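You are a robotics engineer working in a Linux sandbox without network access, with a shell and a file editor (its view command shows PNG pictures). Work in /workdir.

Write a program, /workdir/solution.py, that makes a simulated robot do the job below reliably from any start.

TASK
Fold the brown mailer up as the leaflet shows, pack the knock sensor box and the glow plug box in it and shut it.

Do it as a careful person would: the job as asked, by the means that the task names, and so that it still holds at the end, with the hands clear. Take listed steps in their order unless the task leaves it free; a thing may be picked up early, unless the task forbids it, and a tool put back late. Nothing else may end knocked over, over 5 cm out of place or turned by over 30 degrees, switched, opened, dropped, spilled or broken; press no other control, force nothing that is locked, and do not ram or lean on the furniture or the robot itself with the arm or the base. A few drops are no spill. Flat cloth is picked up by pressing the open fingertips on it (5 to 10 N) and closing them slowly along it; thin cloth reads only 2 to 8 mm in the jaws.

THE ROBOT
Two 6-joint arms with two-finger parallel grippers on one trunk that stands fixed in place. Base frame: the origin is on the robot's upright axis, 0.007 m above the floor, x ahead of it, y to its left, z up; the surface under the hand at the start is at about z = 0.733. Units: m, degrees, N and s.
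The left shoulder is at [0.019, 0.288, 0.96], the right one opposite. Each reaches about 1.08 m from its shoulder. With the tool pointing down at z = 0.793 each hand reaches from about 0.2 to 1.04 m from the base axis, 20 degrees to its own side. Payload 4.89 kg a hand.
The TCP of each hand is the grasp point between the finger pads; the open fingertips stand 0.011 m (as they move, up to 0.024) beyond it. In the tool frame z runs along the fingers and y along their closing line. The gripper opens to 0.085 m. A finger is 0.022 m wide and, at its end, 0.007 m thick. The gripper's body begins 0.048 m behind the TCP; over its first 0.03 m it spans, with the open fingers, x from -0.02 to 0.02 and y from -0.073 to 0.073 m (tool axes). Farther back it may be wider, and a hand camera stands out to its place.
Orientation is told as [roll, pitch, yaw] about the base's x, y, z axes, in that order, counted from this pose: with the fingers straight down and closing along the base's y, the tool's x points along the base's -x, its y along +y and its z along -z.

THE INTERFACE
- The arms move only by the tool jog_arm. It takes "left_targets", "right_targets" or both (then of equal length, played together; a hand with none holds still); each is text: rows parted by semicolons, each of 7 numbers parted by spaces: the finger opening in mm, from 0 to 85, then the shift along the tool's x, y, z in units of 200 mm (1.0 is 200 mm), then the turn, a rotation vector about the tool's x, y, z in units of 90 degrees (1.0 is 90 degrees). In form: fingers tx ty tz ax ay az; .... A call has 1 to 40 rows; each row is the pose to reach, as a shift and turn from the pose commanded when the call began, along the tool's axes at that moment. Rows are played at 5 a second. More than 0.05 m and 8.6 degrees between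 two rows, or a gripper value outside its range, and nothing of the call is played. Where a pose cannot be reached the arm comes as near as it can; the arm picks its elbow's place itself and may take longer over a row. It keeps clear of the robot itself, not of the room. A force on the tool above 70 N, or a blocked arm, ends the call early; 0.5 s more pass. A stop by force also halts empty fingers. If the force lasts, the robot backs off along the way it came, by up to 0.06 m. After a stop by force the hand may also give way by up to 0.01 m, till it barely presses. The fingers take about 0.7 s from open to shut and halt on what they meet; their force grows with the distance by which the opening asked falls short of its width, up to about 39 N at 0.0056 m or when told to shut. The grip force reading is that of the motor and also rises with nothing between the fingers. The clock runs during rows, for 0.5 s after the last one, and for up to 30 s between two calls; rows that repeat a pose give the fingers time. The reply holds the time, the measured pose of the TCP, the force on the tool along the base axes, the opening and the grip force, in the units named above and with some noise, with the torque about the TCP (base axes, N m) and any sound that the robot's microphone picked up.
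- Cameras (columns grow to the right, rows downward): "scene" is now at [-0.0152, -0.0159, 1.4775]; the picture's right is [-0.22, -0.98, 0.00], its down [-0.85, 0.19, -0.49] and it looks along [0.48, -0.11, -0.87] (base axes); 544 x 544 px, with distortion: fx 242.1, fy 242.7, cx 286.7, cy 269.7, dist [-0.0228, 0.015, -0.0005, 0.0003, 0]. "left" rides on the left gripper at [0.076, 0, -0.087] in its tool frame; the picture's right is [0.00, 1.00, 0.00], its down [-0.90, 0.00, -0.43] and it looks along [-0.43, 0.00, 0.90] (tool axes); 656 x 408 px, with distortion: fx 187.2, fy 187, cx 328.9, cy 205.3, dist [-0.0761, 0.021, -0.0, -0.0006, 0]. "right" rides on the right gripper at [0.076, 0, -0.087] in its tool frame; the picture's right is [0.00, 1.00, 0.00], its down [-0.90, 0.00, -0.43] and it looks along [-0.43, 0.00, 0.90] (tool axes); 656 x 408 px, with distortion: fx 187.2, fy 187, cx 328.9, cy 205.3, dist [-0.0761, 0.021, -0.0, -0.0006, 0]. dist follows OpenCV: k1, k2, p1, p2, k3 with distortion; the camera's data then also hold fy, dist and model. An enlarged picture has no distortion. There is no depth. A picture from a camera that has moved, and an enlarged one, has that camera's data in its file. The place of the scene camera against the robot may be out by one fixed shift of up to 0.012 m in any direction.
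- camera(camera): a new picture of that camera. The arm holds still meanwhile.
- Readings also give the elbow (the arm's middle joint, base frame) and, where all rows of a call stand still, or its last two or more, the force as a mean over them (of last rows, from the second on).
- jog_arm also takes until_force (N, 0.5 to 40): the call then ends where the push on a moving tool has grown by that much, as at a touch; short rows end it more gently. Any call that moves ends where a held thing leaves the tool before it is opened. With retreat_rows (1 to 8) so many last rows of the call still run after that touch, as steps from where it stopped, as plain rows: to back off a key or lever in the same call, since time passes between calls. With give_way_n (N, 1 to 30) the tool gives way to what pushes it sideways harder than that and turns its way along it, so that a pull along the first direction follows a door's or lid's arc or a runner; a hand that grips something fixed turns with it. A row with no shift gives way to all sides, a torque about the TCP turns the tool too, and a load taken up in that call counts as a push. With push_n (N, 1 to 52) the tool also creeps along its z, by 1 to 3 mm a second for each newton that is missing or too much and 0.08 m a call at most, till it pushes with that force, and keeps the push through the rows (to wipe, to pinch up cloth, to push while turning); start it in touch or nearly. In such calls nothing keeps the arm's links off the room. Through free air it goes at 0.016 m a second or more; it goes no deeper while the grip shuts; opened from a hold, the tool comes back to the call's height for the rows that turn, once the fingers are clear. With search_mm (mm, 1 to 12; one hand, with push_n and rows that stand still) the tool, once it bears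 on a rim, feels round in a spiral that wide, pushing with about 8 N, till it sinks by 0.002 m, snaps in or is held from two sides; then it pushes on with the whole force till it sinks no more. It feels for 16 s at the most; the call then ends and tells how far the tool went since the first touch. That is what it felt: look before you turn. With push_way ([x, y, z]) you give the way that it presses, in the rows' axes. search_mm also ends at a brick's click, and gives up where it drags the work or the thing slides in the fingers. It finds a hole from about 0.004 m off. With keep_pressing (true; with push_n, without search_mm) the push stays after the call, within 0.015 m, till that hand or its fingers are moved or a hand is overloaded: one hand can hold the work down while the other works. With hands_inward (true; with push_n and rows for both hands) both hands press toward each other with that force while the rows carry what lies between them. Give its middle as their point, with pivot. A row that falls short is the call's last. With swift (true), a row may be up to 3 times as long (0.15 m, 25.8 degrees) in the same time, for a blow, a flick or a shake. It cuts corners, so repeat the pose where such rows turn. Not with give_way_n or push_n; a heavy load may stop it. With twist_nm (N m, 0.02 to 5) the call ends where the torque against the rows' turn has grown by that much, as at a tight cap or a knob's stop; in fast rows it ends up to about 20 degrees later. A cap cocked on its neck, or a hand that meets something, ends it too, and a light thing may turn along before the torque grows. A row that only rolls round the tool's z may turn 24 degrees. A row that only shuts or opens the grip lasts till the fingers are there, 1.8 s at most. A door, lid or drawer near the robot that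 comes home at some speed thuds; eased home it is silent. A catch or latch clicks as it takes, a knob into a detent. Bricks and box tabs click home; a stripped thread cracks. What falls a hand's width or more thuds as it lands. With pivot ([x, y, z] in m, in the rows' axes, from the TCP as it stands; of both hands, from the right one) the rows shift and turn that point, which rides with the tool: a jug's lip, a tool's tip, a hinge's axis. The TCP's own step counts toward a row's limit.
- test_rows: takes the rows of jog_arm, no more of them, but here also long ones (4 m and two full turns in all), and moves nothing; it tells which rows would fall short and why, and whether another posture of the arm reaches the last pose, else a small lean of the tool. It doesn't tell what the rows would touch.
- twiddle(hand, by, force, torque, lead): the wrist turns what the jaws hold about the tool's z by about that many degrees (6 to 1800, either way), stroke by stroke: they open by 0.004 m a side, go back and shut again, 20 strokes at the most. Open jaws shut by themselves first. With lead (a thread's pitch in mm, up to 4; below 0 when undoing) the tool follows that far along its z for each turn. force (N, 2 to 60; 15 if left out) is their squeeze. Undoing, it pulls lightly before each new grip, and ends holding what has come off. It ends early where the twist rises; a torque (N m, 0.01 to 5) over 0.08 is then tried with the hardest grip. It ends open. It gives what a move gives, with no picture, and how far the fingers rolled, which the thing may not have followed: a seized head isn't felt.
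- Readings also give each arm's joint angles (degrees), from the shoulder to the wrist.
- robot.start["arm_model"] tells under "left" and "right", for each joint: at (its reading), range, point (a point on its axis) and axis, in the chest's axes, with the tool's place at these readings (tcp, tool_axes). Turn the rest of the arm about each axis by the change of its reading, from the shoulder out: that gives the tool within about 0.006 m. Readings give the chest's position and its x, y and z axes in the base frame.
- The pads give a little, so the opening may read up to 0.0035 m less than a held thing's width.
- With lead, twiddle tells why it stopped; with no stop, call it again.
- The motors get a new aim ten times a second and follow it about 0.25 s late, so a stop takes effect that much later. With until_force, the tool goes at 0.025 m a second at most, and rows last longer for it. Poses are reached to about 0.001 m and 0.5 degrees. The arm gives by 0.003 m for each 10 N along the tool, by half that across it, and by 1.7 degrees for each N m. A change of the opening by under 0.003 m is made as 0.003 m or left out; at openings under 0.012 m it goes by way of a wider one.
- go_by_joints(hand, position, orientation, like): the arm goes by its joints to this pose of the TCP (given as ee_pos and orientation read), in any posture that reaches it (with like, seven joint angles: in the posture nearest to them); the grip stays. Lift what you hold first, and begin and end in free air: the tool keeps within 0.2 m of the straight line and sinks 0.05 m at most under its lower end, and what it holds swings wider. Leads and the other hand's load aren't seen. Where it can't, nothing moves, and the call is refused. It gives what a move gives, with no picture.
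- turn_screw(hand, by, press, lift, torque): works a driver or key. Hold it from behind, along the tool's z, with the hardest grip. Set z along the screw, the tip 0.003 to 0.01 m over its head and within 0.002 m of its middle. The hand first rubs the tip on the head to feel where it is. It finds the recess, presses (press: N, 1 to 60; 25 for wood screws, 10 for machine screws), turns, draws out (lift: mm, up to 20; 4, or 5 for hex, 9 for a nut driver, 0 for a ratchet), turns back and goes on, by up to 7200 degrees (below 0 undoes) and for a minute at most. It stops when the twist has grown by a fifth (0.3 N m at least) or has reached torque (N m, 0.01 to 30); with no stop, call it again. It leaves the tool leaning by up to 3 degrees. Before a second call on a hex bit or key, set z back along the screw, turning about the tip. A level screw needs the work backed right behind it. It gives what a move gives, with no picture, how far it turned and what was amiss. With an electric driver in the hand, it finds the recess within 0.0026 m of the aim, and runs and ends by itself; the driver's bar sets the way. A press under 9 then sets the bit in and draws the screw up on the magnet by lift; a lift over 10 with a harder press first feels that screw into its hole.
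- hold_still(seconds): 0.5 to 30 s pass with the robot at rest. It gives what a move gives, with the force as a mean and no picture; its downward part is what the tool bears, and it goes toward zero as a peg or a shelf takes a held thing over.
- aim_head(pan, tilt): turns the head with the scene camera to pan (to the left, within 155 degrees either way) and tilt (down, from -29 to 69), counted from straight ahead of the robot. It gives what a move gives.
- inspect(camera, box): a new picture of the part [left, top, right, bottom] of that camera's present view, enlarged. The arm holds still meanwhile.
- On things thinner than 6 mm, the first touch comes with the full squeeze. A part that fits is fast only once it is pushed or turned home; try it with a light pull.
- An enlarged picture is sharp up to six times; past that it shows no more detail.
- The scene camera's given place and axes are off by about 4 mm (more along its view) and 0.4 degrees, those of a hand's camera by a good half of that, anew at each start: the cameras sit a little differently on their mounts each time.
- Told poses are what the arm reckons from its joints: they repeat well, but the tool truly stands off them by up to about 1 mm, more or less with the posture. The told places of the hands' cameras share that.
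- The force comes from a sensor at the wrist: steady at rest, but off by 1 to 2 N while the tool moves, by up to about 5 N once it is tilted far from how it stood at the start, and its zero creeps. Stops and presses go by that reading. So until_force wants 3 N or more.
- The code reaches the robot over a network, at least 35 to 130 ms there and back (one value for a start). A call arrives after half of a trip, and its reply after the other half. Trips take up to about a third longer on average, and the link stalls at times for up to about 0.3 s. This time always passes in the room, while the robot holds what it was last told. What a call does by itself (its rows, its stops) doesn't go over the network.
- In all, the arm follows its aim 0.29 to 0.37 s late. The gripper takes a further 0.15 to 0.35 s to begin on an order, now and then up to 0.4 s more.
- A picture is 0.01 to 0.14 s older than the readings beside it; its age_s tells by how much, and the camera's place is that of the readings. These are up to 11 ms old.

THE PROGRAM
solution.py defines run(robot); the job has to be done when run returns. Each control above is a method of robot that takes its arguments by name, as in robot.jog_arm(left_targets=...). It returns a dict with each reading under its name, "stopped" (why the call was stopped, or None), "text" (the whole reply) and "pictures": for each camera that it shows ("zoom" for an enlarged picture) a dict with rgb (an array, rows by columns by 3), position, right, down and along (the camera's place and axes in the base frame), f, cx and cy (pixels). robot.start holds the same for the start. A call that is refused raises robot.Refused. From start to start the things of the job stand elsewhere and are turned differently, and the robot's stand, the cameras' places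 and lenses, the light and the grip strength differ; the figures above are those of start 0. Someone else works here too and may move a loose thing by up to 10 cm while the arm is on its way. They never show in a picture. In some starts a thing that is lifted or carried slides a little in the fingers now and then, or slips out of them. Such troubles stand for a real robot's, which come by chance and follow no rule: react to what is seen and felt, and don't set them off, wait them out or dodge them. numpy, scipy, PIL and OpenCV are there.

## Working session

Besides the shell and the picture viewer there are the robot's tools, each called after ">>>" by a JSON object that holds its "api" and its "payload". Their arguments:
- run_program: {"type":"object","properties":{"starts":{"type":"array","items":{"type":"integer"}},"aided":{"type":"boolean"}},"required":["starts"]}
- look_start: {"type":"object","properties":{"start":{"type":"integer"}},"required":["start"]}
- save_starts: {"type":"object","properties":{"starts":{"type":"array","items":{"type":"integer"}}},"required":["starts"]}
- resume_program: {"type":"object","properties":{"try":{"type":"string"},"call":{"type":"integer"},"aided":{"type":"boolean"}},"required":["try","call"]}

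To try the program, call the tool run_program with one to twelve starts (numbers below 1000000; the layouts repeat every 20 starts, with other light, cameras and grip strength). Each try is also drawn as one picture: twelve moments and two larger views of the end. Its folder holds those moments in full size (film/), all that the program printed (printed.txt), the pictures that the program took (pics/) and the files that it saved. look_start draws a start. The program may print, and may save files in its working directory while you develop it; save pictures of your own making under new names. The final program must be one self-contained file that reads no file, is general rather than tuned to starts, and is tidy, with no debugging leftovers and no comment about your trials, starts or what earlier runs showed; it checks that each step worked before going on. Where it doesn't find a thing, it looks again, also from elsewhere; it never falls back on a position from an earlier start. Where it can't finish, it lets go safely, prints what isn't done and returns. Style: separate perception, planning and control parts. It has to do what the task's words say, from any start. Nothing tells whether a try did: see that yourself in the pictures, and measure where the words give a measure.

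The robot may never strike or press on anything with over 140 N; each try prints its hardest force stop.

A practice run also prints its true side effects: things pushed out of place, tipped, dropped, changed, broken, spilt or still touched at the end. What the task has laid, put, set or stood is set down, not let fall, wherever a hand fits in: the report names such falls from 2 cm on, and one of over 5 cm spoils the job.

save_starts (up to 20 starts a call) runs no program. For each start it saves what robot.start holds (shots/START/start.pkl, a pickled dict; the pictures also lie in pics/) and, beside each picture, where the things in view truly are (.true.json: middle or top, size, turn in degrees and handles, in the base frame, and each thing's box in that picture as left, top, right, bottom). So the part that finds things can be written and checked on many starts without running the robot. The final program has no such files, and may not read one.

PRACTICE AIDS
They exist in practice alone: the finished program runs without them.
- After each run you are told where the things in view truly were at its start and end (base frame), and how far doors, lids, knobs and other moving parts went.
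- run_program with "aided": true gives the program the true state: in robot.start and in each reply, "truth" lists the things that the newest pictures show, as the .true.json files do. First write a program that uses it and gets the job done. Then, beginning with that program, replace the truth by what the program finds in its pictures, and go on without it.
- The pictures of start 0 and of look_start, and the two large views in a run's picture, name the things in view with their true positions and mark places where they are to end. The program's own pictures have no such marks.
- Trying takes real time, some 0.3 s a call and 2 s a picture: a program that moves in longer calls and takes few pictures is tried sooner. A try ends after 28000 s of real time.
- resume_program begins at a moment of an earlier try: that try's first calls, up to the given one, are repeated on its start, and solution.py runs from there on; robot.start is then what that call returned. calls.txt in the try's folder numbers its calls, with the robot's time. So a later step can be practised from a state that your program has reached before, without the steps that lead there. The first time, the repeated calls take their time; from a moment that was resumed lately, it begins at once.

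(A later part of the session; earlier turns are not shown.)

>>> {"api": "run_program", "payload": {"starts": [70,71,72,73,74,75,76,77,78,79], "aided": true}}

```text
start 70: the program ran to its end; ended at 742 s after 352 calls; force stops 0; side effects: none; picture: runs/055_start70/film.png
truly, at the start (base frame, m): brown mailer middle [0.454, -0.127, 0.737], turned -89.0 degrees; knock sensor box middle [0.449, -0.407, 0.744], turned -10.0 degrees; brown mailer inside top [0.458, -0.127, 0.738], turned -89.0 degrees; glow plug box middle [0.662, 0.097, 0.746], turned -11.0 degrees; brown mailer left back ear middle [0.539, -0.016, 0.737], turned to 0.0 degrees (shut 90.0, open 0.0); brown mailer right inner wall middle [0.456, -0.316, 0.737], turned to 0.0 degrees (shut 90.0, open 0.0); brown mailer right back ear middle [0.542, -0.236, 0.737], turned to 0.0 degrees (shut 90.0, open 0.0); brown mailer right lid wing middle [0.63, -0.225, 0.737], turned to 0.0 degrees (shut 90.0, open 0.0); brown mailer left lid wing middle [0.628, -0.024, 0.737], turned to 0.0 degrees (shut 90.0, open 0.0); brown mailer left inner wall middle [0.452, 0.062, 0.737], turned to 0.0 degrees (shut 90.0, open 0.0); brown mailer left wall top middle [0.452, 0.028, 0.737], turned to 0.0 degrees (shut 90.0, open 0.0); brown mailer right wall top middle [0.456, -0.282, 0.737], turned to 0.0 degrees (shut 90.0, open 0.0); brown mailer left outer wall middle [0.453, -0.007, 0.737], turned to -0.0 degrees (shut 90.0, open 0.0); brown mailer right outer wall middle [0.456, -0.247, 0.737], turned to -0.0 degrees (shut 90.0, open 0.0); caliper pad middle [0.51, -0.628, 0.783], turned 84.0 degrees; brown mailer back wall middle [0.542, -0.126, 0.737], turned to -0.0 degrees (shut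 90.0, open 0.0)
truly, at the end (base frame, m): brown mailer middle [0.516, -0.141, 0.737], turned -91.0 degrees; knock sensor box middle [0.532, -0.138, 0.747], turned 88.0 degrees; brown mailer inside top [0.52, -0.141, 0.738], turned -91.0 degrees; glow plug box middle [0.493, -0.139, 0.749], turned -92.0 degrees; lift table pump lever middle [0.684, 0.51, 1.011], turned to -0.0 degrees (shut 0.0, open 28.0); brown mailer right wall top middle [0.515, -0.226, 0.8], turned to 90.0 degrees (shut 90.0, open 0.0); brown mailer right front ear middle [0.484, -0.226, 0.767], turned to 89.5 degrees (shut 90.0, open 0.0); brown mailer right outer wall middle [0.515, -0.23, 0.768], turned to 89.6 degrees (shut 90.0, open 0.0); brown mailer right lid wing middle [0.516, -0.214, 0.774], turned to 99.1 degrees (shut 90.0, open 0.0); brown mailer right inner wall middle [0.515, -0.222, 0.769], turned to 89.3 degrees (shut 90.0, open 0.0); brown mailer right back ear middle [0.546, -0.227, 0.766], turned to 89.5 degrees (shut 90.0, open 0.0); caliper pad middle [0.447, -0.621, 0.783], turned -96.0 degrees; brown mailer lid middle [0.517, -0.141, 0.797], turned to 91.2 degrees (shut 90.0, open 0.0); caliper pad middle [0.51, -0.628, 0.783], turned 84.0 degrees; pad holder middle [0.479, -0.625, 0.747], turned -96.0 degrees; brown mailer front wall middle [0.46, -0.14, 0.768], turned to 89.2 degrees (shut 90.0, open 0.0)
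truly, parts that move: brown mailer left back ear turns from 90 (shut) to 0 (open) degrees: 0 at the start, -78.8 to 148.9 on the way, 89.5 at the end; brown mailer right inner wall turns from 90 (shut) to 0 (open) degrees: 0 at the start, 0 to 136.6 on the way, 89.3 at the end; brown mailer right back ear turns from 90 (shut) to 0 (open) degrees: 0 at the start, -78.8 to 145.7 on the way, 89.5 at the end; brown mailer right lid wing turns from 90 (shut) to 0 (open) degrees: 0 at the start, -0.9 to 168 on the way, 99.1 at the end; brown mailer left lid wing turns from 90 (shut) to 0 (open) degrees: 0 at the start, -1.5 to 172 on the way, 101.7 at the end; brown mailer left inner wall turns from 90 (shut) to 0 (open) degrees: 0 at the start, 0 to 138.3 on the way, 89 at the end; brown mailer left wall top turns from 90 (shut) to 0 (open) degrees: 0 at the start, -3 to 91.7 on the way, 90.4 at the end; brown mailer right wall top turns from 90 (shut) to 0 (open) degrees: 0 at the start, -3 to 91.5 on the way, 90 at the end
The mailer is folded, packed and shut.

start 71: the program ran to its end; ended at 213 s after 131 calls; force stops 0; side effects: none; picture: runs/055_start71/film.png
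truly, at the start (base frame, m): brown mailer middle [0.409, -0.062, 0.749], turned -123.0 degrees; knock sensor box middle [0.381, -0.402, 0.757], turned -179.0 degrees; brown mailer inside top [0.412, -0.064, 0.751], turned -123.0 degrees; glow plug box middle [0.637, 0.104, 0.758], turned 45.0 degrees; leaflet middle [0.749, -0.565, 0.881], turned -96.0 degrees; brown mailer left inner wall middle [0.512, 0.097, 0.749], turned to 0.0 degrees (shut 90.0, open 0.0); brown mailer tuck flap middle [0.625, -0.202, 0.749], turned to -0.0 degrees (shut 90.0, open 0.0); leaflet middle [0.805, -0.05, 0.881], turned -92.0 degrees; brown mailer left wall top middle [0.493, 0.068, 0.749], turned to 0.0 degrees (shut 90.0, open 0.0); caliper pad middle [0.421, -0.56, 0.795], turned 84.0 degrees; brown mailer right lid wing middle [0.501, -0.241, 0.749], turned to 0.0 degrees (shut 90.0, open 0.0); brown mailer left back ear middle [0.541, -0.017, 0.749], turned to 0.0 degrees (shut 90.0, open 0.0); brown mailer left outer wall middle [0.474, 0.039, 0.749], turned to -0.0 degrees (shut 90.0, open 0.0); brown mailer lid middle [0.555, -0.157, 0.749], turned to -0.0 degrees (shut 90.0, open 0.0); brown mailer left lid wing middle [0.61, -0.073, 0.749], turned to 0.0 degrees (shut 90.0, open 0.0); pad holder middle [0.389, -0.557, 0.76], turned -96.0 degrees
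truly, at the end (base frame, m): brown mailer middle [0.409, -0.062, 0.749], turned -123.0 degrees; knock sensor box middle [0.382, -0.393, 0.757], turned 180.0 degrees; brown mailer inside top [0.412, -0.064, 0.751], turned -123.0 degrees; glow plug box middle [0.637, 0.104, 0.758], turned 45.0 degrees; lift table pump lever middle [0.594, 0.578, 1.024], turned to -0.0 degrees (shut 0.0, open 28.0); caliper pad middle [0.421, -0.56, 0.795], turned 84.0 degrees; caliper pad middle [0.357, -0.554, 0.795], turned -96.0 degrees; pad holder middle [0.389, -0.557, 0.76], turned -96.0 degrees; brown mailer right lid wing middle [0.501, -0.241, 0.749], turned to 0.0 degrees (shut 90.0, open 0.0); brown mailer right back ear middle [0.422, -0.202, 0.749], turned to 0.0 degrees (shut 90.0, open 0.0); brown mailer right inner wall middle [0.306, -0.221, 0.749], turned to -0.0 degrees (shut 90.0, open 0.0); brown mailer right wall top middle [0.325, -0.192, 0.749], turned to -0.0 degrees (shut 90.0, open 0.0); brown mailer right outer wall middle [0.344, -0.163, 0.749], turned to 0.0 degrees (shut 90.0, open 0.0); lift table release valve middle [0.717, 0.603, 0.843], turned to -0.0 degrees (shut 0.0, open 90.0); brown mailer lid middle [0.555, -0.157, 0.749], turned to 0.0 degrees (shut 90.0, open 0.0); leaflet middle [0.749, -0.565, 0.881], turned -96.0 degrees
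truly, parts that move: brown mailer left inner wall turns from 90 (shut) to 0 (open) degrees: 0 at the start, 0 to 0 on the way, -0 at the end; brown mailer tuck flap turns from 90 (shut) to 0 (open) degrees: -0 at the start, -0 to -0 on the way, 0 at the end; brown mailer left wall top turns from 90 (shut) to 0 (open) degrees: 0 at the start, 0 to 0 on the way, -0 at the end; brown mailer right lid wing turns from 90 (shut) to 0 (open) degrees: 0 at the start, 0 to 0 on the way, 0 at the end; brown mailer left back ear turns from 90 (shut) to 0 (open) degrees: 0 at the start, 0 to 0 on the way, 0 at the end; brown mailer left outer wall turns from 90 (shut) to 0 (open) degrees: -0 at the start, -0 to -0 on the way, 0 at the end; brown mailer lid turns from 90 (shut) to 0 (open) degrees: -0 at the start, -0 to -0 on the way, 0 at the end; brown mailer left lid wing turns from 90 (shut) to 0 (open) degrees: 0 at the start, 0 to 0 on the way, 0 at the end
Trying to lay the blank square: a pose is out of reach.
Trying to lay the blank square: a pose is out of reach.
Trying to lay the blank square: a pose is out of reach.
Trying to lay the blank square: a pose is out of reach.
Trying to lay the blank square: a pose is out of reach.
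Stopped: 5 tries to lay the blank square failed. Not done: lay the blank square; lift the front wall; fold the front wall up; lift the tuck; lift the back wall; fold the back wall up; make room for the sides; fold the right front ear in; fold the right back ear in; fold the left front ear in; fold the left back ear in; lift the left inner wall; lift the left outer wall; roll the left inner wall over; lift the right inner wall; lift the right outer wall; roll the right inner wall over; pack the knock sensor box; pack the glow plug box; fold the right wing in; fold the left wing in; fold the tuck; shut the lid.

start 72: the program ran to its end; ended at 809 s after 391 calls; force stops 0; side effects: none; picture: runs/055_start72/film.png
truly, at the start (base frame, m): brown mailer middle [0.511, -0.116, 0.736], turned -7.0 degrees; knock sensor box middle [0.575, -0.298, 0.744], turned 163.0 degrees; brown mailer inside top [0.511, -0.112, 0.738], turned -7.0 degrees; glow plug box middle [0.533, 0.229, 0.745], turned -14.0 degrees; brown mailer tuck flap middle [0.54, 0.139, 0.736], turned to -0.0 degrees (shut 90.0, open 0.0); brown mailer lid middle [0.531, 0.057, 0.736], turned to -0.0 degrees (shut 90.0, open 0.0); brown mailer right lid wing middle [0.631, 0.046, 0.736], turned to 0.0 degrees (shut 90.0, open 0.0); brown mailer left lid wing middle [0.431, 0.069, 0.736], turned to 0.0 degrees (shut 90.0, open 0.0); caliper pad middle [0.517, -0.55, 0.782], turned -85.0 degrees; caliper pad middle [0.581, -0.545, 0.782], turned 95.0 degrees; brown mailer back wall middle [0.521, -0.029, 0.736], turned to -0.0 degrees (shut 90.0, open 0.0); pad holder middle [0.549, -0.548, 0.747], turned -85.0 degrees; brown mailer right back ear middle [0.63, -0.043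, 0.736], turned to 0.0 degrees (shut 90.0, open 0.0); brown mailer left back ear middle [0.412, -0.018, 0.736], turned to 0.0 degrees (shut 90.0, open 0.0); brown mailer front wall middle [0.501, -0.204, 0.736], turned to 0.0 degrees (shut 90.0, open 0.0); brown mailer right front ear middle [0.61, -0.215, 0.736], turned to -0.0 degrees (shut 90.0, open 0.0)
truly, at the end (base frame, m): brown mailer middle [0.494, -0.061, 0.736], turned -91.0 degrees; knock sensor box middle [0.51, -0.06, 0.747], turned -93.0 degrees; brown mailer inside top [0.498, -0.061, 0.738], turned -91.0 degrees; glow plug box middle [0.47, -0.059, 0.748], turned -91.0 degrees; lift table pump lever middle [0.539, 0.605, 1.011], turned to -0.0 degrees (shut 0.0, open 28.0); caliper pad middle [0.517, -0.55, 0.782], turned -85.0 degrees; caliper pad middle [0.581, -0.545, 0.782], turned 95.0 degrees; brown mailer right wall top middle [0.492, -0.146, 0.799], turned to 90.3 degrees (shut 90.0, open 0.0); pad holder middle [0.549, -0.548, 0.747], turned -85.0 degrees; brown mailer right front ear middle [0.46, -0.146, 0.767], turned to 89.5 degrees (shut 90.0, open 0.0); brown mailer right outer wall middle [0.492, -0.15, 0.768], turned to 89.6 degrees (shut 90.0, open 0.0); brown mailer right inner wall middle [0.492, -0.142, 0.768], turned to 89.0 degrees (shut 90.0, open 0.0); brown mailer right lid wing middle [0.493, -0.134, 0.774], turned to 100.2 degrees (shut 90.0, open 0.0); brown mailer right back ear middle [0.523, -0.147, 0.766], turned to 89.5 degrees (shut 90.0, open 0.0); lift table release valve middle [0.655, 0.653, 0.83], turned to -0.0 degrees (shut 0.0, open 90.0); brown mailer lid middle [0.494, -0.061, 0.797], turned to 91.3 degrees (shut 90.0, open 0.0)
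truly, parts that move: brown mailer tuck flap turns from 90 (shut) to 0 (open) degrees: -0 at the start, -0 to 106.7 on the way, 88.3 at the end; brown mailer lid turns from 90 (shut) to 0 (open) degrees: -0 at the start, -75.8 to 91.3 on the way, 91.3 at the end; brown mailer right lid wing turns from 90 (shut) to 0 (open) degrees: 0 at the start, -1.1 to 172 on the way, 100.2 at the end; brown mailer left lid wing turns from 90 (shut) to 0 (open) degrees: 0 at the start, -0.1 to 172 on the way, 101.7 at the end; brown mailer back wall turns from 90 (shut) to 0 (open) degrees: -0 at the start, -0 to 122.4 on the way, 91.1 at the end; brown mailer right back ear turns from 90 (shut) to 0 (open) degrees: 0 at the start, -78.8 to 147.6 on the way, 89.5 at the end; brown mailer left back ear turns from 90 (shut) to 0 (open) degrees: 0 at the start, -78.8 to 150.6 on the way, 89.5 at the end; brown mailer front wall turns from 90 (shut) to 0 (open) degrees: 0 at the start, 0 to 162 on the way, 89.3 at the end
Trying to lay the blank square: a finger came down on the knock sensor box.
The mailer is folded, packed and shut.

start 73: the program ran to its end; ended at 751 s after 356 calls; force stops 0; side effects: none; picture: runs/055_start73/film.png
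truly, at the start (base frame, m): brown mailer middle [0.474, -0.114, 0.745], turned -83.0 degrees; knock sensor box middle [0.65, -0.353, 0.753], turned 179.0 degrees; brown mailer inside top [0.478, -0.113, 0.747], turned -83.0 degrees; glow plug box middle [0.671, 0.133, 0.754], turned 126.0 degrees; brown mailer left lid wing middle [0.636, 0.007, 0.745], turned to 0.0 degrees (shut 90.0, open 0.0); brown mailer left back ear middle [0.547, 0.006, 0.745], turned to 0.0 degrees (shut 90.0, open 0.0); brown mailer left inner wall middle [0.451, 0.074, 0.745], turned to 0.0 degrees (shut 90.0, open 0.0); brown mailer left wall top middle [0.456, 0.04, 0.745], turned to 0.0 degrees (shut 90.0, open 0.0); brown mailer left outer wall middle [0.46, 0.005, 0.745], turned to -0.0 degrees (shut 90.0, open 0.0); leaflet middle [0.913, -0.582, 0.876], turned -91.0 degrees; caliper pad middle [0.586, -0.606, 0.791], turned 89.0 degrees; brown mailer lid middle [0.648, -0.092, 0.745], turned to -0.0 degrees (shut 90.0, open 0.0); brown mailer back wall middle [0.562, -0.103, 0.745], turned to -0.0 degrees (shut 90.0, open 0.0); brown mailer right lid wing middle [0.66, -0.192, 0.745], turned to 0.0 degrees (shut 90.0, open 0.0); brown mailer tuck flap middle [0.73, -0.082, 0.745], turned to -0.0 degrees (shut 90.0, open 0.0); caliper pad middle [0.522, -0.605, 0.791], turned -91.0 degrees
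truly, at the end (base frame, m): brown mailer middle [0.517, -0.121, 0.745], turned -90.0 degrees; knock sensor box middle [0.534, -0.12, 0.756], turned -91.0 degrees; brown mailer inside top [0.521, -0.121, 0.747], turned -90.0 degrees; glow plug box middle [0.493, -0.121, 0.757], turned 90.0 degrees; lift table pump lever middle [0.66, 0.543, 1.02], turned to -0.0 degrees (shut 0.0, open 28.0); brown mailer right wall top middle [0.518, -0.207, 0.808], turned to 91.2 degrees (shut 90.0, open 0.0); brown mailer right front ear middle [0.486, -0.207, 0.776], turned to 89.5 degrees (shut 90.0, open 0.0); brown mailer right outer wall middle [0.518, -0.21, 0.777], turned to 89.6 degrees (shut 90.0, open 0.0); brown mailer right inner wall middle [0.518, -0.203, 0.777], turned to 88.2 degrees (shut 90.0, open 0.0); brown mailer right lid wing middle [0.519, -0.194, 0.783], turned to 101.6 degrees (shut 90.0, open 0.0); caliper pad middle [0.522, -0.605, 0.791], turned -91.0 degrees; brown mailer right back ear middle [0.549, -0.206, 0.775], turned to 89.5 degrees (shut 90.0, open 0.0); caliper pad middle [0.586, -0.606, 0.791], turned 89.0 degrees; brown mailer lid middle [0.518, -0.121, 0.806], turned to 91.2 degrees (shut 90.0, open 0.0); pad holder middle [0.554, -0.605, 0.756], turned -91.0 degrees; brown mailer front wall middle [0.46, -0.122, 0.776], turned to 89.2 degrees (shut 90.0, open 0.0)
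truly, parts that move: brown mailer left lid wing turns from 90 (shut) to 0 (open) degrees: 0 at the start, 0 to 172 on the way, 101.6 at the end; brown mailer left back ear turns from 90 (shut) to 0 (open) degrees: 0 at the start, -78.8 to 148.7 on the way, 89.5 at the end; brown mailer left inner wall turns from 90 (shut) to 0 (open) degrees: 0 at the start, 0 to 136.3 on the way, 88.7 at the end; brown mailer left wall top turns from 90 (shut) to 0 (open) degrees: 0 at the start, -3 to 92 on the way, 90.7 at the end; brown mailer left outer wall turns from 90 (shut) to 0 (open) degrees: -0 at the start, -0 to 90.4 on the way, 89.6 at the end; brown mailer lid turns from 90 (shut) to 0 (open) degrees: -0 at the start, -75.3 to 91.2 on the way, 91.2 at the end; brown mailer back wall turns from 90 (shut) to 0 (open) degrees: -0 at the start, -0 to 122.7 on the way, 91.1 at the end; brown mailer right lid wing turns from 90 (shut) to 0 (open) degrees: 0 at the start, -1.1 to 172 on the way, 101.6 at the end
Trying to pack the knock sensor box: the knock sensor box is not between the fingers.
The mailer is folded, packed and shut.

start 74: the program ran to its end; ended at 816 s after 414 calls; force stops 0; side effects: none; picture: runs/055_start74/film.png
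truly, at the start (base frame, m): brown mailer middle [0.451, 0.044, 0.751], turned 172.0 degrees; knock sensor box middle [0.325, -0.334, 0.759], turned 132.0 degrees; brown mailer inside top [0.45, 0.04, 0.753], turned 172.0 degrees; glow plug box middle [0.386, 0.259, 0.76], turned -58.0 degrees; brown mailer left front ear middle [0.572, 0.115, 0.751], turned to -0.0 degrees (shut 90.0, open 0.0); brown mailer front wall middle [0.463, 0.131, 0.751], turned to 0.0 degrees (shut 90.0, open 0.0); brown mailer left outer wall middle [0.57, 0.027, 0.751], turned to -0.0 degrees (shut 90.0, open 0.0); brown mailer left wall top middle [0.604, 0.023, 0.751], turned to 0.0 degrees (shut 90.0, open 0.0); brown mailer right front ear middle [0.354, 0.146, 0.751], turned to -0.0 degrees (shut 90.0, open 0.0); brown mailer left inner wall middle [0.638, 0.018, 0.751], turned to 0.0 degrees (shut 90.0, open 0.0); brown mailer left lid wing middle [0.525, -0.143, 0.751], turned to 0.0 degrees (shut 90.0, open 0.0); leaflet middle [0.822, -0.041, 0.882], turned -95.0 degrees; brown mailer right outer wall middle [0.332, 0.061, 0.751], turned to -0.0 degrees (shut 90.0, open 0.0); brown mailer left back ear middle [0.548, -0.057, 0.751], turned to 0.0 degrees (shut 90.0, open 0.0); brown mailer back wall middle [0.438, -0.043, 0.751], turned to -0.0 degrees (shut 90.0, open 0.0); brown mailer right wall top middle [0.298, 0.066, 0.751], turned to -0.0 degrees (shut 90.0, open 0.0)
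truly, at the end (base frame, m): brown mailer middle [0.486, -0.039, 0.751], turned -91.0 degrees; brown mailer inside top [0.49, -0.039, 0.753], turned -91.0 degrees; glow plug box middle [0.461, -0.038, 0.763], turned -91.0 degrees; lift table pump lever middle [0.579, 0.609, 1.026], turned to -0.0 degrees (shut 0.0, open 28.0); caliper pad middle [0.439, -0.534, 0.797], turned 86.0 degrees; caliper pad middle [0.375, -0.529, 0.797], turned -94.0 degrees; pad holder middle [0.407, -0.531, 0.762], turned -94.0 degrees; brown mailer right wall top middle [0.485, -0.125, 0.814], turned to 90.2 degrees (shut 90.0, open 0.0); brown mailer right outer wall middle [0.485, -0.128, 0.783], turned to 89.6 degrees (shut 90.0, open 0.0); brown mailer right front ear middle [0.453, -0.124, 0.782], turned to 89.5 degrees (shut 90.0, open 0.0); brown mailer right inner wall middle [0.485, -0.121, 0.783], turned to 89.1 degrees (shut 90.0, open 0.0); brown mailer right lid wing middle [0.486, -0.112, 0.789], turned to 101.6 degrees (shut 90.0, open 0.0); brown mailer right back ear middle [0.516, -0.125, 0.781], turned to 89.5 degrees (shut 90.0, open 0.0); lift table release valve middle [0.701, 0.638, 0.845], turned to -0.0 degrees (shut 0.0, open 90.0); leaflet middle [0.767, -0.528, 0.882], turned -94.0 degrees; brown mailer left wall top middle [0.487, 0.046, 0.814], turned to 90.4 degrees (shut 90.0, open 0.0)
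truly, parts that move: brown mailer left front ear turns from 90 (shut) to 0 (open) degrees: -0 at the start, -78.9 to 148.1 on the way, 89.5 at the end; brown mailer front wall turns from 90 (shut) to 0 (open) degrees: 0 at the start, 0 to 161.7 on the way, 89.2 at the end; brown mailer left outer wall turns from 90 (shut) to 0 (open) degrees: -0 at the start, -0 to 90.4 on the way, 89.6 at the end; brown mailer left wall top turns from 90 (shut) to 0 (open) degrees: 0 at the start, -3.2 to 91.6 on the way, 90.4 at the end; brown mailer right front ear turns from 90 (shut) to 0 (open) degrees: -0 at the start, -78.9 to 150.7 on the way, 89.5 at the end; brown mailer left inner wall turns from 90 (shut) to 0 (open) degrees: 0 at the start, 0 to 137.9 on the way, 89 at the end; brown mailer left lid wing turns from 90 (shut) to 0 (open) degrees: 0 at the start, -0.1 to 172 on the way, 101.6 at the end; brown mailer right outer wall turns from 90 (shut) to 0 (open) degrees: -0 at the start, -0 to 90.4 on the way, 89.6 at the end
  return _methods._mean(a, axis=axis, dtype=dtype,
  ret = ret.dtype.type(ret / rcount)
The mailer is folded, packed and shut.

start 75: the program ran to its end; ended at 784 s after 388 calls; force stops 0; side effects: none; picture: runs/055_start75/film.png
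truly, at the start (base frame, m): brown mailer middle [0.433, 0.093, 0.744], turned -95.0 degrees; knock sensor box middle [0.4, -0.235, 0.752], turned -47.0 degrees; brown mailer inside top [0.437, 0.093, 0.746], turned -95.0 degrees; glow plug box middle [0.413, 0.357, 0.753], turned 33.0 degrees; brown mailer left inner wall middle [0.45, 0.282, 0.744], turned to 0.0 degrees (shut 90.0, open 0.0); brown mailer left wall top middle [0.447, 0.248, 0.744], turned to 0.0 degrees (shut 90.0, open 0.0); brown mailer right back ear middle [0.509, -0.024, 0.744], turned to 0.0 degrees (shut 90.0, open 0.0); brown mailer right lid wing middle [0.598, -0.022, 0.744], turned to 0.0 degrees (shut 90.0, open 0.0); brown mailer left back ear middle [0.529, 0.195, 0.744], turned to 0.0 degrees (shut 90.0, open 0.0); brown mailer left outer wall middle [0.444, 0.213, 0.744], turned to -0.0 degrees (shut 90.0, open 0.0); brown mailer right inner wall middle [0.416, -0.095, 0.744], turned to 0.0 degrees (shut 90.0, open 0.0); brown mailer right wall top middle [0.419, -0.061, 0.744], turned to 0.0 degrees (shut 90.0, open 0.0); brown mailer right outer wall middle [0.422, -0.026, 0.744], turned to -0.0 degrees (shut 90.0, open 0.0); brown mailer left lid wing middle [0.616, 0.177, 0.744], turned to 0.0 degrees (shut 90.0, open 0.0); brown mailer left front ear middle [0.356, 0.211, 0.744], turned to -0.0 degrees (shut 90.0, open 0.0); brown mailer lid middle [0.607, 0.078, 0.744], turned to -0.0 degrees (shut 90.0, open 0.0)
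truly, at the end (base frame, m): brown mailer middle [0.476, 0.04, 0.744], turned -90.0 degrees; knock sensor box middle [0.492, 0.041, 0.755], turned -91.0 degrees; brown mailer inside top [0.48, 0.04, 0.746], turned -90.0 degrees; glow plug box middle [0.451, 0.037, 0.756], turned -90.0 degrees; caliper pad middle [0.407, -0.44, 0.79], turned -89.0 degrees; caliper pad middle [0.471, -0.439, 0.79], turned 91.0 degrees; pad holder middle [0.439, -0.44, 0.755], turned -89.0 degrees; lift table pump lever middle [0.509, 0.711, 1.019], turned to -0.0 degrees (shut 0.0, open 28.0); brown mailer left wall top middle [0.476, 0.125, 0.807], turned to 90.1 degrees (shut 90.0, open 0.0); brown mailer left outer wall middle [0.476, 0.129, 0.776], turned to 89.6 degrees (shut 90.0, open 0.0); brown mailer left front ear middle [0.444, 0.125, 0.775], turned to 89.5 degrees (shut 90.0, open 0.0); brown mailer left inner wall middle [0.476, 0.122, 0.776], turned to 89.3 degrees (shut 90.0, open 0.0); brown mailer left lid wing middle [0.477, 0.113, 0.782], turned to 101.6 degrees (shut 90.0, open 0.0); brown mailer left back ear middle [0.507, 0.125, 0.774], turned to 89.5 degrees (shut 90.0, open 0.0); leaflet middle [0.797, -0.405, 0.875], turned -89.0 degrees; brown mailer right wall top middle [0.475, -0.045, 0.807], turned to 90.9 degrees (shut 90.0, open 0.0)
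truly, parts that move: brown mailer left inner wall turns from 90 (shut) to 0 (open) degrees: 0 at the start, 0 to 136.1 on the way, 89.3 at the end; brown mailer left wall top turns from 90 (shut) to 0 (open) degrees: 0 at the start, -2.9 to 91.5 on the way, 90.1 at the end; brown mailer right back ear turns from 90 (shut) to 0 (open) degrees: 0 at the start, -78.8 to 148.9 on the way, 89.5 at the end; brown mailer right lid wing turns from 90 (shut) to 0 (open) degrees: 0 at the start, -1.4 to 172 on the way, 101.6 at the end; brown mailer left back ear turns from 90 (shut) to 0 (open) degrees: 0 at the start, -78.8 to 148.7 on the way, 89.5 at the end; brown mailer left outer wall turns from 90 (shut) to 0 (open) degrees: -0 at the start, -0 to 90.4 on the way, 89.6 at the end; brown mailer right inner wall turns from 90 (shut) to 0 (open) degrees: 0 at the start, 0 to 135.8 on the way, 88.5 at the end; brown mailer right wall top turns from 90 (shut) to 0 (open) degrees: 0 at the start, -2.9 to 92.1 on the way, 90.9 at the end
The mailer is folded, packed and shut.

start 76: the program ran to its end; ended at 747 s after 348 calls; force stops 0; side effects: none; picture: runs/055_start76/film.png
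truly, at the start (base frame, m): brown mailer middle [0.551, 0.053, 0.744], turned -124.0 degrees; knock sensor box middle [0.495, -0.313, 0.752], turned 77.0 degrees; brown mailer inside top [0.555, 0.05, 0.746], turned -124.0 degrees; glow plug box middle [0.778, 0.305, 0.753], turned -28.0 degrees; brown mailer right lid wing middle [0.639, -0.129, 0.744], turned to 0.0 degrees (shut 90.0, open 0.0); brown mailer tuck flap middle [0.764, -0.092, 0.744], turned to -0.0 degrees (shut 90.0, open 0.0); brown mailer lid middle [0.696, -0.046, 0.744], turned to -0.0 degrees (shut 90.0, open 0.0); brown mailer right back ear middle [0.561, -0.087, 0.744], turned to 0.0 degrees (shut 90.0, open 0.0); brown mailer back wall middle [0.624, 0.003, 0.744], turned to -0.0 degrees (shut 90.0, open 0.0); brown mailer left inner wall middle [0.658, 0.209, 0.744], turned to 0.0 degrees (shut 90.0, open 0.0); lift table pump lever middle [0.721, 0.684, 1.019], turned to -0.0 degrees (shut 0.0, open 28.0); brown mailer left lid wing middle [0.752, 0.037, 0.744], turned to 0.0 degrees (shut 90.0, open 0.0); brown mailer left wall top middle [0.639, 0.18, 0.744], turned to 0.0 degrees (shut 90.0, open 0.0); brown mailer right outer wall middle [0.484, -0.047, 0.744], turned to -0.0 degrees (shut 90.0, open 0.0); brown mailer right wall top middle [0.464, -0.075, 0.744], turned to 0.0 degrees (shut 90.0, open 0.0); caliper pad middle [0.596, -0.46, 0.79], turned 86.0 degrees
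truly, at the end (base frame, m): brown mailer middle [0.499, 0.028, 0.744], turned -92.0 degrees; brown mailer inside top [0.503, 0.028, 0.746], turned -92.0 degrees; glow plug box middle [0.474, 0.03, 0.756], turned -92.0 degrees; caliper pad middle [0.532, -0.456, 0.79], turned -94.0 degrees; caliper pad middle [0.596, -0.46, 0.79], turned 86.0 degrees; pad holder middle [0.564, -0.458, 0.755], turned -94.0 degrees; brown mailer left wall top middle [0.502, 0.113, 0.807], turned to 89.0 degrees (shut 90.0, open 0.0); lift table pump lever middle [0.721, 0.684, 1.019], turned to -0.0 degrees (shut 0.0, open 28.0); brown mailer left front ear middle [0.47, 0.114, 0.775], turned to 89.5 degrees (shut 90.0, open 0.0); brown mailer left outer wall middle [0.502, 0.117, 0.776], turned to 89.6 degrees (shut 90.0, open 0.0); brown mailer left inner wall middle [0.502, 0.109, 0.776], turned to 90.3 degrees (shut 90.0, open 0.0); brown mailer left lid wing middle [0.502, 0.1, 0.782], turned to 101.6 degrees (shut 90.0, open 0.0); brown mailer left back ear middle [0.532, 0.112, 0.774], turned to 89.5 degrees (shut 90.0, open 0.0); brown mailer right wall top middle [0.496, -0.057, 0.807], turned to 88.8 degrees (shut 90.0, open 0.0)
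truly, parts that move: brown mailer right lid wing turns from 90 (shut) to 0 (open) degrees: 0 at the start, -1.4 to 172 on the way, 101.7 at the end; brown mailer tuck flap turns from 90 (shut) to 0 (open) degrees: -0 at the start, -0 to 106.5 on the way, 88.4 at the end; brown mailer lid turns from 90 (shut) to 0 (open) degrees: -0 at the start, -75.8 to 91.2 on the way, 91.2 at the end; brown mailer right back ear turns from 90 (shut) to 0 (open) degrees: 0 at the start, -78.8 to 148.9 on the way, 89.5 at the end; brown mailer back wall turns from 90 (shut) to 0 (open) degrees: -0 at the start, -0 to 122.2 on the way, 91.2 at the end; brown mailer left inner wall turns from 90 (shut) to 0 (open) degrees: 0 at the start, 0 to 133.9 on the way, 90.3 at the end; lift table pump lever turns from 0 (shut) to 28 (open) degrees: -0 at the start, -0 to -0 on the way, -0 at the end; brown mailer left lid wing turns from 90 (shut) to 0 (open) degrees: 0 at the start, -0.5 to 172 on the way, 101.6 at the end
The mailer is folded, packed and shut.

start 77: the program ran to its end; ended at 728 s after 349 calls; force stops 0; side effects: none; picture: runs/055_start77/film.png
truly, at the start (base frame, m): brown mailer middle [0.439, -0.043, 0.736], turned -72.0 degrees; knock sensor box middle [0.44, -0.424, 0.744], turned 162.0 degrees; brown mailer inside top [0.443, -0.042, 0.738], turned -72.0 degrees; glow plug box middle [0.492, 0.248, 0.745], turned -175.0 degrees; leaflet middle [0.804, -0.569, 0.867], turned -97.0 degrees; brown mailer left lid wing middle [0.575, 0.106, 0.736], turned to 0.0 degrees (shut 90.0, open 0.0); brown mailer left back ear middle [0.488, 0.088, 0.736], turned to 0.0 degrees (shut 90.0, open 0.0); brown mailer lid middle [0.605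, 0.011, 0.736], turned to -0.0 degrees (shut 90.0, open 0.0); brown mailer tuck flap middle [0.684, 0.036, 0.736], turned to -0.0 degrees (shut 90.0, open 0.0); caliper pad middle [0.477, -0.559, 0.782], turned 83.0 degrees; brown mailer left inner wall middle [0.381, 0.137, 0.736], turned to 0.0 degrees (shut 90.0, open 0.0); brown mailer left wall top middle [0.392, 0.105, 0.736], turned to 0.0 degrees (shut 90.0, open 0.0); brown mailer left outer wall middle [0.403, 0.071, 0.736], turned to -0.0 degrees (shut 90.0, open 0.0); brown mailer right inner wall middle [0.498, -0.223, 0.736], turned to 0.0 degrees (shut 90.0, open 0.0); brown mailer back wall middle [0.523, -0.016, 0.736], turned to -0.0 degrees (shut 90.0, open 0.0); lift table pump lever middle [0.668, 0.576, 1.011], turned to -0.0 degrees (shut 0.0, open 28.0)
truly, at the end (base frame, m): brown mailer middle [0.497, -0.082, 0.736], turned -89.0 degrees; knock sensor box middle [0.513, -0.084, 0.747], turned -88.0 degrees; brown mailer inside top [0.501, -0.082, 0.738], turned -89.0 degrees; glow plug box middle [0.474, -0.082, 0.748], turned 92.0 degrees; lift table pump lever middle [0.668, 0.576, 1.011], turned to -0.0 degrees (shut 0.0, open 28.0); caliper pad middle [0.413, -0.552, 0.782], turned -97.0 degrees; caliper pad middle [0.477, -0.559, 0.782], turned 83.0 degrees; pad holder middle [0.445, -0.555, 0.747], turned -97.0 degrees; brown mailer right wall top middle [0.499, -0.167, 0.799], turned to 90.7 degrees (shut 90.0, open 0.0); brown mailer right front ear middle [0.467, -0.167, 0.767], turned to 89.5 degrees (shut 90.0, open 0.0); brown mailer right outer wall middle [0.499, -0.17, 0.768], turned to 89.6 degrees (shut 90.0, open 0.0); brown mailer right inner wall middle [0.499, -0.163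, 0.768], turned to 88.6 degrees (shut 90.0, open 0.0); brown mailer right lid wing middle [0.499, -0.154, 0.774], turned to 101.6 degrees (shut 90.0, open 0.0); brown mailer right back ear middle [0.529, -0.166, 0.766], turned to 89.5 degrees (shut 90.0, open 0.0); brown mailer lid middle [0.498, -0.082, 0.797], turned to 91.0 degrees (shut 90.0, open 0.0); brown mailer front wall middle [0.44, -0.083, 0.767], turned to 89.2 degrees (shut 90.0, open 0.0)
truly, parts that move: brown mailer left lid wing turns from 90 (shut) to 0 (open) degrees: 0 at the start, 0 to 172 on the way, 101.6 at the end; brown mailer left back ear turns from 90 (shut) to 0 (open) degrees: 0 at the start, -78.8 to 145.8 on the way, 89.5 at the end; brown mailer lid turns from 90 (shut) to 0 (open) degrees: -0 at the start, -75.8 to 91 on the way, 91 at the end; brown mailer tuck flap turns from 90 (shut) to 0 (open) degrees: -0 at the start, -0.1 to 106.7 on the way, 88.6 at the end; brown mailer left inner wall turns from 90 (shut) to 0 (open) degrees: 0 at the start, 0 to 132.3 on the way, 88.4 at the end; brown mailer left wall top turns from 90 (shut) to 0 (open) degrees: 0 at the start, -3 to 92.2 on the way, 91 at the end; brown mailer left outer wall turns from 90 (shut) to 0 (open) degrees: -0 at the start, -0 to 90.5 on the way, 89.6 at the end; brown mailer right inner wall turns from 90 (shut) to 0 (open) degrees: 0 at the start, 0 to 133.1 on the way, 88.6 at the end
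The mailer is folded, packed and shut.

start 78: the program ran to its end; ended at 794 s after 373 calls; force stops 0; side effects: none; picture: runs/055_start78/film.png
truly, at the start (base frame, m): brown mailer middle [0.431, 0.011, 0.746], turned -76.0 degrees; knock sensor box middle [0.681, -0.292, 0.754], turned -141.0 degrees; brown mailer inside top [0.435, 0.012, 0.748], turned -76.0 degrees; glow plug box middle [0.626, 0.28, 0.755], turned -102.0 degrees; brown mailer right inner wall middle [0.476, -0.173, 0.746], turned to 0.0 degrees (shut 90.0, open 0.0); caliper pad middle [0.562, -0.481, 0.792], turned 96.0 degrees; brown mailer right wall top middle [0.468, -0.14, 0.746], turned to 0.0 degrees (shut 90.0, open 0.0); caliper pad middle [0.498, -0.488, 0.792], turned -84.0 degrees; brown mailer left lid wing middle [0.577, 0.15, 0.746], turned to 0.0 degrees (shut 90.0, open 0.0); pad holder middle [0.53, -0.484, 0.757], turned -84.0 degrees; brown mailer right outer wall middle [0.46, -0.106, 0.746], turned to -0.0 degrees (shut 90.0, open 0.0); brown mailer left back ear middle [0.489, 0.138, 0.746], turned to 0.0 degrees (shut 90.0, open 0.0); brown mailer right back ear middle [0.541, -0.075, 0.746], turned to 0.0 degrees (shut 90.0, open 0.0); leaflet middle [0.816, 0.147, 0.878], turned -81.0 degrees; brown mailer right lid wing middle [0.625, -0.045, 0.746], turned to 0.0 degrees (shut 90.0, open 0.0); brown mailer lid middle [0.601, 0.052, 0.746], turned to -0.0 degrees (shut 90.0, open 0.0)
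truly, at the end (base frame, m): brown mailer middle [0.477, 0.001, 0.746], turned -90.0 degrees; knock sensor box middle [0.494, -0.002, 0.757], turned -88.0 degrees; brown mailer inside top [0.481, 0.001, 0.748], turned -90.0 degrees; glow plug box middle [0.454, 0.0, 0.758], turned -89.0 degrees; lift table pump lever middle [0.487, 0.668, 1.021], turned to -0.0 degrees (shut 0.0, open 28.0); caliper pad middle [0.498, -0.488, 0.792], turned -84.0 degrees; caliper pad middle [0.562, -0.481, 0.792], turned 96.0 degrees; pad holder middle [0.53, -0.484, 0.757], turned -84.0 degrees; brown mailer left wall top middle [0.477, 0.086, 0.809], turned to 91.1 degrees (shut 90.0, open 0.0); brown mailer right wall top middle [0.477, -0.084, 0.81], turned to 90.4 degrees (shut 90.0, open 0.0); brown mailer left outer wall middle [0.476, 0.09, 0.778], turned to 89.6 degrees (shut 90.0, open 0.0); brown mailer left front ear middle [0.445, 0.086, 0.777], turned to 89.5 degrees (shut 90.0, open 0.0); lift table release valve middle [0.602, 0.719, 0.84], turned to -0.0 degrees (shut 0.0, open 90.0); brown mailer right outer wall middle [0.477, -0.088, 0.778], turned to 89.6 degrees (shut 90.0, open 0.0); brown mailer right front ear middle [0.446, -0.084, 0.777], turned to 89.5 degrees (shut 90.0, open 0.0); brown mailer left inner wall middle [0.477, 0.082, 0.778], turned to 88.2 degrees (shut 90.0, open 0.0)
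truly, parts that move: brown mailer right inner wall turns from 90 (shut) to 0 (open) degrees: 0 at the start, 0 to 138.2 on the way, 88.9 at the end; brown mailer right wall top turns from 90 (shut) to 0 (open) degrees: 0 at the start, -3.1 to 91.9 on the way, 90.4 at the end; brown mailer left lid wing turns from 90 (shut) to 0 (open) degrees: 0 at the start, -1.1 to 172 on the way, 101.8 at the end; brown mailer right outer wall turns from 90 (shut) to 0 (open) degrees: -0 at the start, -0 to 90.4 on the way, 89.6 at the end; brown mailer left back ear turns from 90 (shut) to 0 (open) degrees: 0 at the start, -78.8 to 149 on the way, 89.5 at the end; brown mailer right back ear turns from 90 (shut) to 0 (open) degrees: 0 at the start, -78.8 to 150.4 on the way, 89.5 at the end; brown mailer right lid wing turns from 90 (shut) to 0 (open) degrees: 0 at the start, -2.9 to 172 on the way, 101.7 at the end; brown mailer lid turns from 90 (shut) to 0 (open) degrees: -0 at the start, -76.1 to 91.2 on the way, 91.2 at the end
The mailer is folded, packed and shut.

start 79: the program ran to its end; ended at 765 s after 393 calls; force stops 0; side effects: none; picture: runs/055_start79/film.png
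truly, at the start (base frame, m): brown mailer middle [0.486, -0.04, 0.732], turned -61.0 degrees; knock sensor box middle [0.708, -0.259, 0.739], turned -178.0 degrees; brown mailer inside top [0.489, -0.038, 0.733], turned -61.0 degrees; glow plug box middle [0.597, 0.23, 0.741], turned 164.0 degrees; brown mailer right inner wall middle [0.578, -0.204, 0.732], turned to 0.0 degrees (shut 90.0, open 0.0); brown mailer right wall top middle [0.562, -0.175, 0.732], turned to 0.0 degrees (shut 90.0, open 0.0); brown mailer left lid wing middle [0.589, 0.133, 0.732], turned to 0.0 degrees (shut 90.0, open 0.0); brown mailer right outer wall middle [0.544, -0.144, 0.732], turned to -0.0 degrees (shut 90.0, open 0.0); brown mailer right front ear middle [0.464, -0.178, 0.732], turned to -0.0 degrees (shut 90.0, open 0.0); brown mailer right back ear middle [0.615, -0.093, 0.732], turned to 0.0 degrees (shut 90.0, open 0.0); brown mailer left back ear middle [0.507, 0.099, 0.732], turned to 0.0 degrees (shut 90.0, open 0.0); brown mailer tuck flap middle [0.71, 0.087, 0.732], turned to -0.0 degrees (shut 90.0, open 0.0); brown mailer lid middle [0.638, 0.046, 0.732], turned to -0.0 degrees (shut 90.0, open 0.0); brown mailer right lid wing middle [0.687, -0.041, 0.732], turned to 0.0 degrees (shut 90.0, open 0.0); lift table pump lever middle [0.551, 0.592, 1.006], turned to -0.0 degrees (shut 0.0, open 28.0); brown mailer front wall middle [0.409, -0.083, 0.732], turned to 0.0 degrees (shut 90.0, open 0.0)
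truly, at the end (base frame, m): brown mailer middle [0.488, -0.083, 0.732], turned -90.0 degrees; knock sensor box middle [0.504, -0.085, 0.742], turned -88.0 degrees; brown mailer inside top [0.492, -0.083, 0.733], turned -90.0 degrees; glow plug box middle [0.464, -0.084, 0.745], turned 90.0 degrees; lift table pump lever middle [0.551, 0.592, 1.006], turned to -0.0 degrees (shut 0.0, open 28.0); caliper pad middle [0.519, -0.563, 0.778], turned -86.0 degrees; brown mailer right wall top middle [0.488, -0.168, 0.795], turned to 90.2 degrees (shut 90.0, open 0.0); caliper pad middle [0.583, -0.559, 0.778], turned 94.0 degrees; pad holder middle [0.551, -0.561, 0.742], turned -86.0 degrees; brown mailer right front ear middle [0.456, -0.168, 0.762], turned to 89.5 degrees (shut 90.0, open 0.0); brown mailer right outer wall middle [0.488, -0.171, 0.763], turned to 89.6 degrees (shut 90.0, open 0.0); brown mailer right inner wall middle [0.488, -0.164, 0.764], turned to 89.1 degrees (shut 90.0, open 0.0); brown mailer right lid wing middle [0.489, -0.155, 0.77], turned to 101.5 degrees (shut 90.0, open 0.0); brown mailer right back ear middle [0.519, -0.168, 0.761], turned to 89.5 degrees (shut 90.0, open 0.0); lift table release valve middle [0.668, 0.639, 0.825], turned to -0.0 degrees (shut 0.0, open 90.0); brown mailer lid middle [0.488, -0.083, 0.792], turned to 91.3 degrees (shut 90.0, open 0.0)
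truly, parts that move: brown mailer right inner wall turns from 90 (shut) to 0 (open) degrees: 0 at the start, 0 to 134.7 on the way, 89.1 at the end; brown mailer right wall top turns from 90 (shut) to 0 (open) degrees: 0 at the start, -3.2 to 91.5 on the way, 90.2 at the end; brown mailer left lid wing turns from 90 (shut) to 0 (open) degrees: 0 at the start, 0 to 172 on the way, 101.7 at the end; brown mailer right outer wall turns from 90 (shut) to 0 (open) degrees: -0 at the start, -0 to 90.5 on the way, 89.6 at the end; brown mailer right front ear turns from 90 (shut) to 0 (open) degrees: -0 at the start, -78.9 to 146 on the way, 89.5 at the end; brown mailer right back ear turns from 90 (shut) to 0 (open) degrees: 0 at the start, -78.8 to 146.8 on the way, 89.5 at the end; brown mailer left back ear turns from 90 (shut) to 0 (open) degrees: 0 at the start, -78.8 to 149.2 on the way, 89.5 at the end; brown mailer tuck flap turns from 90 (shut) to 0 (open) degrees: -0 at the start, -0 to 107.7 on the way, 88.3 at the end
Trying to pack the glow plug box: the glow plug box is not between the fingers.
The mailer is folded, packed and shut.
```

```bash
cd /workdir && cp -r src dev/src055; for d in runs/055_*; do echo $d $(grep -c "touch #" $d/all.txt); done; head -60 runs/055_start71/all.txt | cut -c1-220; grep -n -m3 -i "reach" runs/055_start71/calls.txt | cut -c1-400
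```

```text
runs/055_start70 12
runs/055_start71 0
runs/055_start72 12
runs/055_start73 15
runs/055_start74 12
runs/055_start75 12
runs/055_start76 12
runs/055_start77 12
runs/055_start78 12
runs/055_start79 12
> find the blank
  park #2 x=409 y=-62 yaw=-123
  survey #5
  survey #7
  stand_by #9 L(-210 -147 176.6) R(227 136 176.9)
  look #10 q0.99 (-2.7 10.4 -14.1|-0.1)
  look #11 q0.99 (-0.2 -0.5 4.2|-0.1)
#1 find blank t18  q0.99 (-0.2 -0.5 4.2|-0.1)
> find the bench's height
  feel_bench #12 R(-6 29 68.5)
  press #13 R(-5 30 16.7)
  press #14 R(-5 29 4.1)
  press #15 R(-5 29 3.6)F(1 -2 12)
  stand_by #16 R(229 124 189.1)
  look #17 q0.99 (-0.0 -0.2 -0.2|-0.1)
#11 find bench's height t28  q0.99 (-0.0 -0.2 -0.2|-0.1)
> lay the blank square
  park #18
  carton #20 head ([-0.2, -2.5], 0)
  carton #22 head ([0.6, 0.1], 1)
  stand_by #24 L(-207 -159 190.6) R(230 125 189.3)
  pick #25 R(299 160 118.1)
  carton #26 hand None
  carton #27 head ([-0.2, -2.5], 0)
  pick #28 R(299 160 30.2)
  pick #29 R(299 160 10.2)
  pick #30 R(299 160 4.6)g44.8
  carry #31 R(298 160 32.4)g44.8
  carry #32 R(286 152 42.9)g44.8
  carry #33 R(318 102 42.5)g44.8
  carry #34 R(257 63 101.2)g44.8
  carry #35 R(129 -20 100.5)g44.8
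   >> #36 ['right hand out of reach, approached as far as the arm can: row 13 (row 13: the arm would meet the ot']
  carry #36 R(-126 -185 41.0)g44.8
  carry #37 R(299 159 32.1)g44.8
   >> #38 ['stopped in row 7 (right hand): the force on the tool changed by as much as was asked; the commanded ']
  set_down #38 R(299 160 4.4)g44.8
  set_down #39 R(299 159 115.7)
!!#39 Trying to lay the blank square: a pose is out of reach.
  let_go #40 R(299 159 191.9)
  stand_by #41 R(228 124 190.7)
  look #42 q0.99 (-0.1 -0.3 -0.2|-0.1)
  carton #44 head ([1.0, -2.4], 0)
  carton #46 head ([0.4, -0.0], 0)
  pick #47 R(297 158 120.0)
  carton #48 hand None
  carton #49 head ([0.9, -2.3], -1)
  pick #50 R(297 158 30.2)
  pick #51 R(297 158 9.6)
  pick #52 R(297 158 4.1)g44.8
  carry #53 R(297 158 32.5)g44.8
  carry #54 R(287 151 42.6)g44.8
  carry #55 R(318 103 42.1)g44.8
  carry #56 R(257 62 100.2)g44.8
  carry #57 R(128 -19 99.6)g44.8
   >> #58 ['right hand out of reach, approached as far as the arm can: row 13 (row 13: the arm would meet the ot']
  carry #58 R(-125 -184 37.7)g44.8
  carry #59 R(297 159 31.8)g44.8
  set_down #60 R(297 159 4.3)g44.8F(-0 0 2)
  set_down #61 R(298 159 114.7)
```

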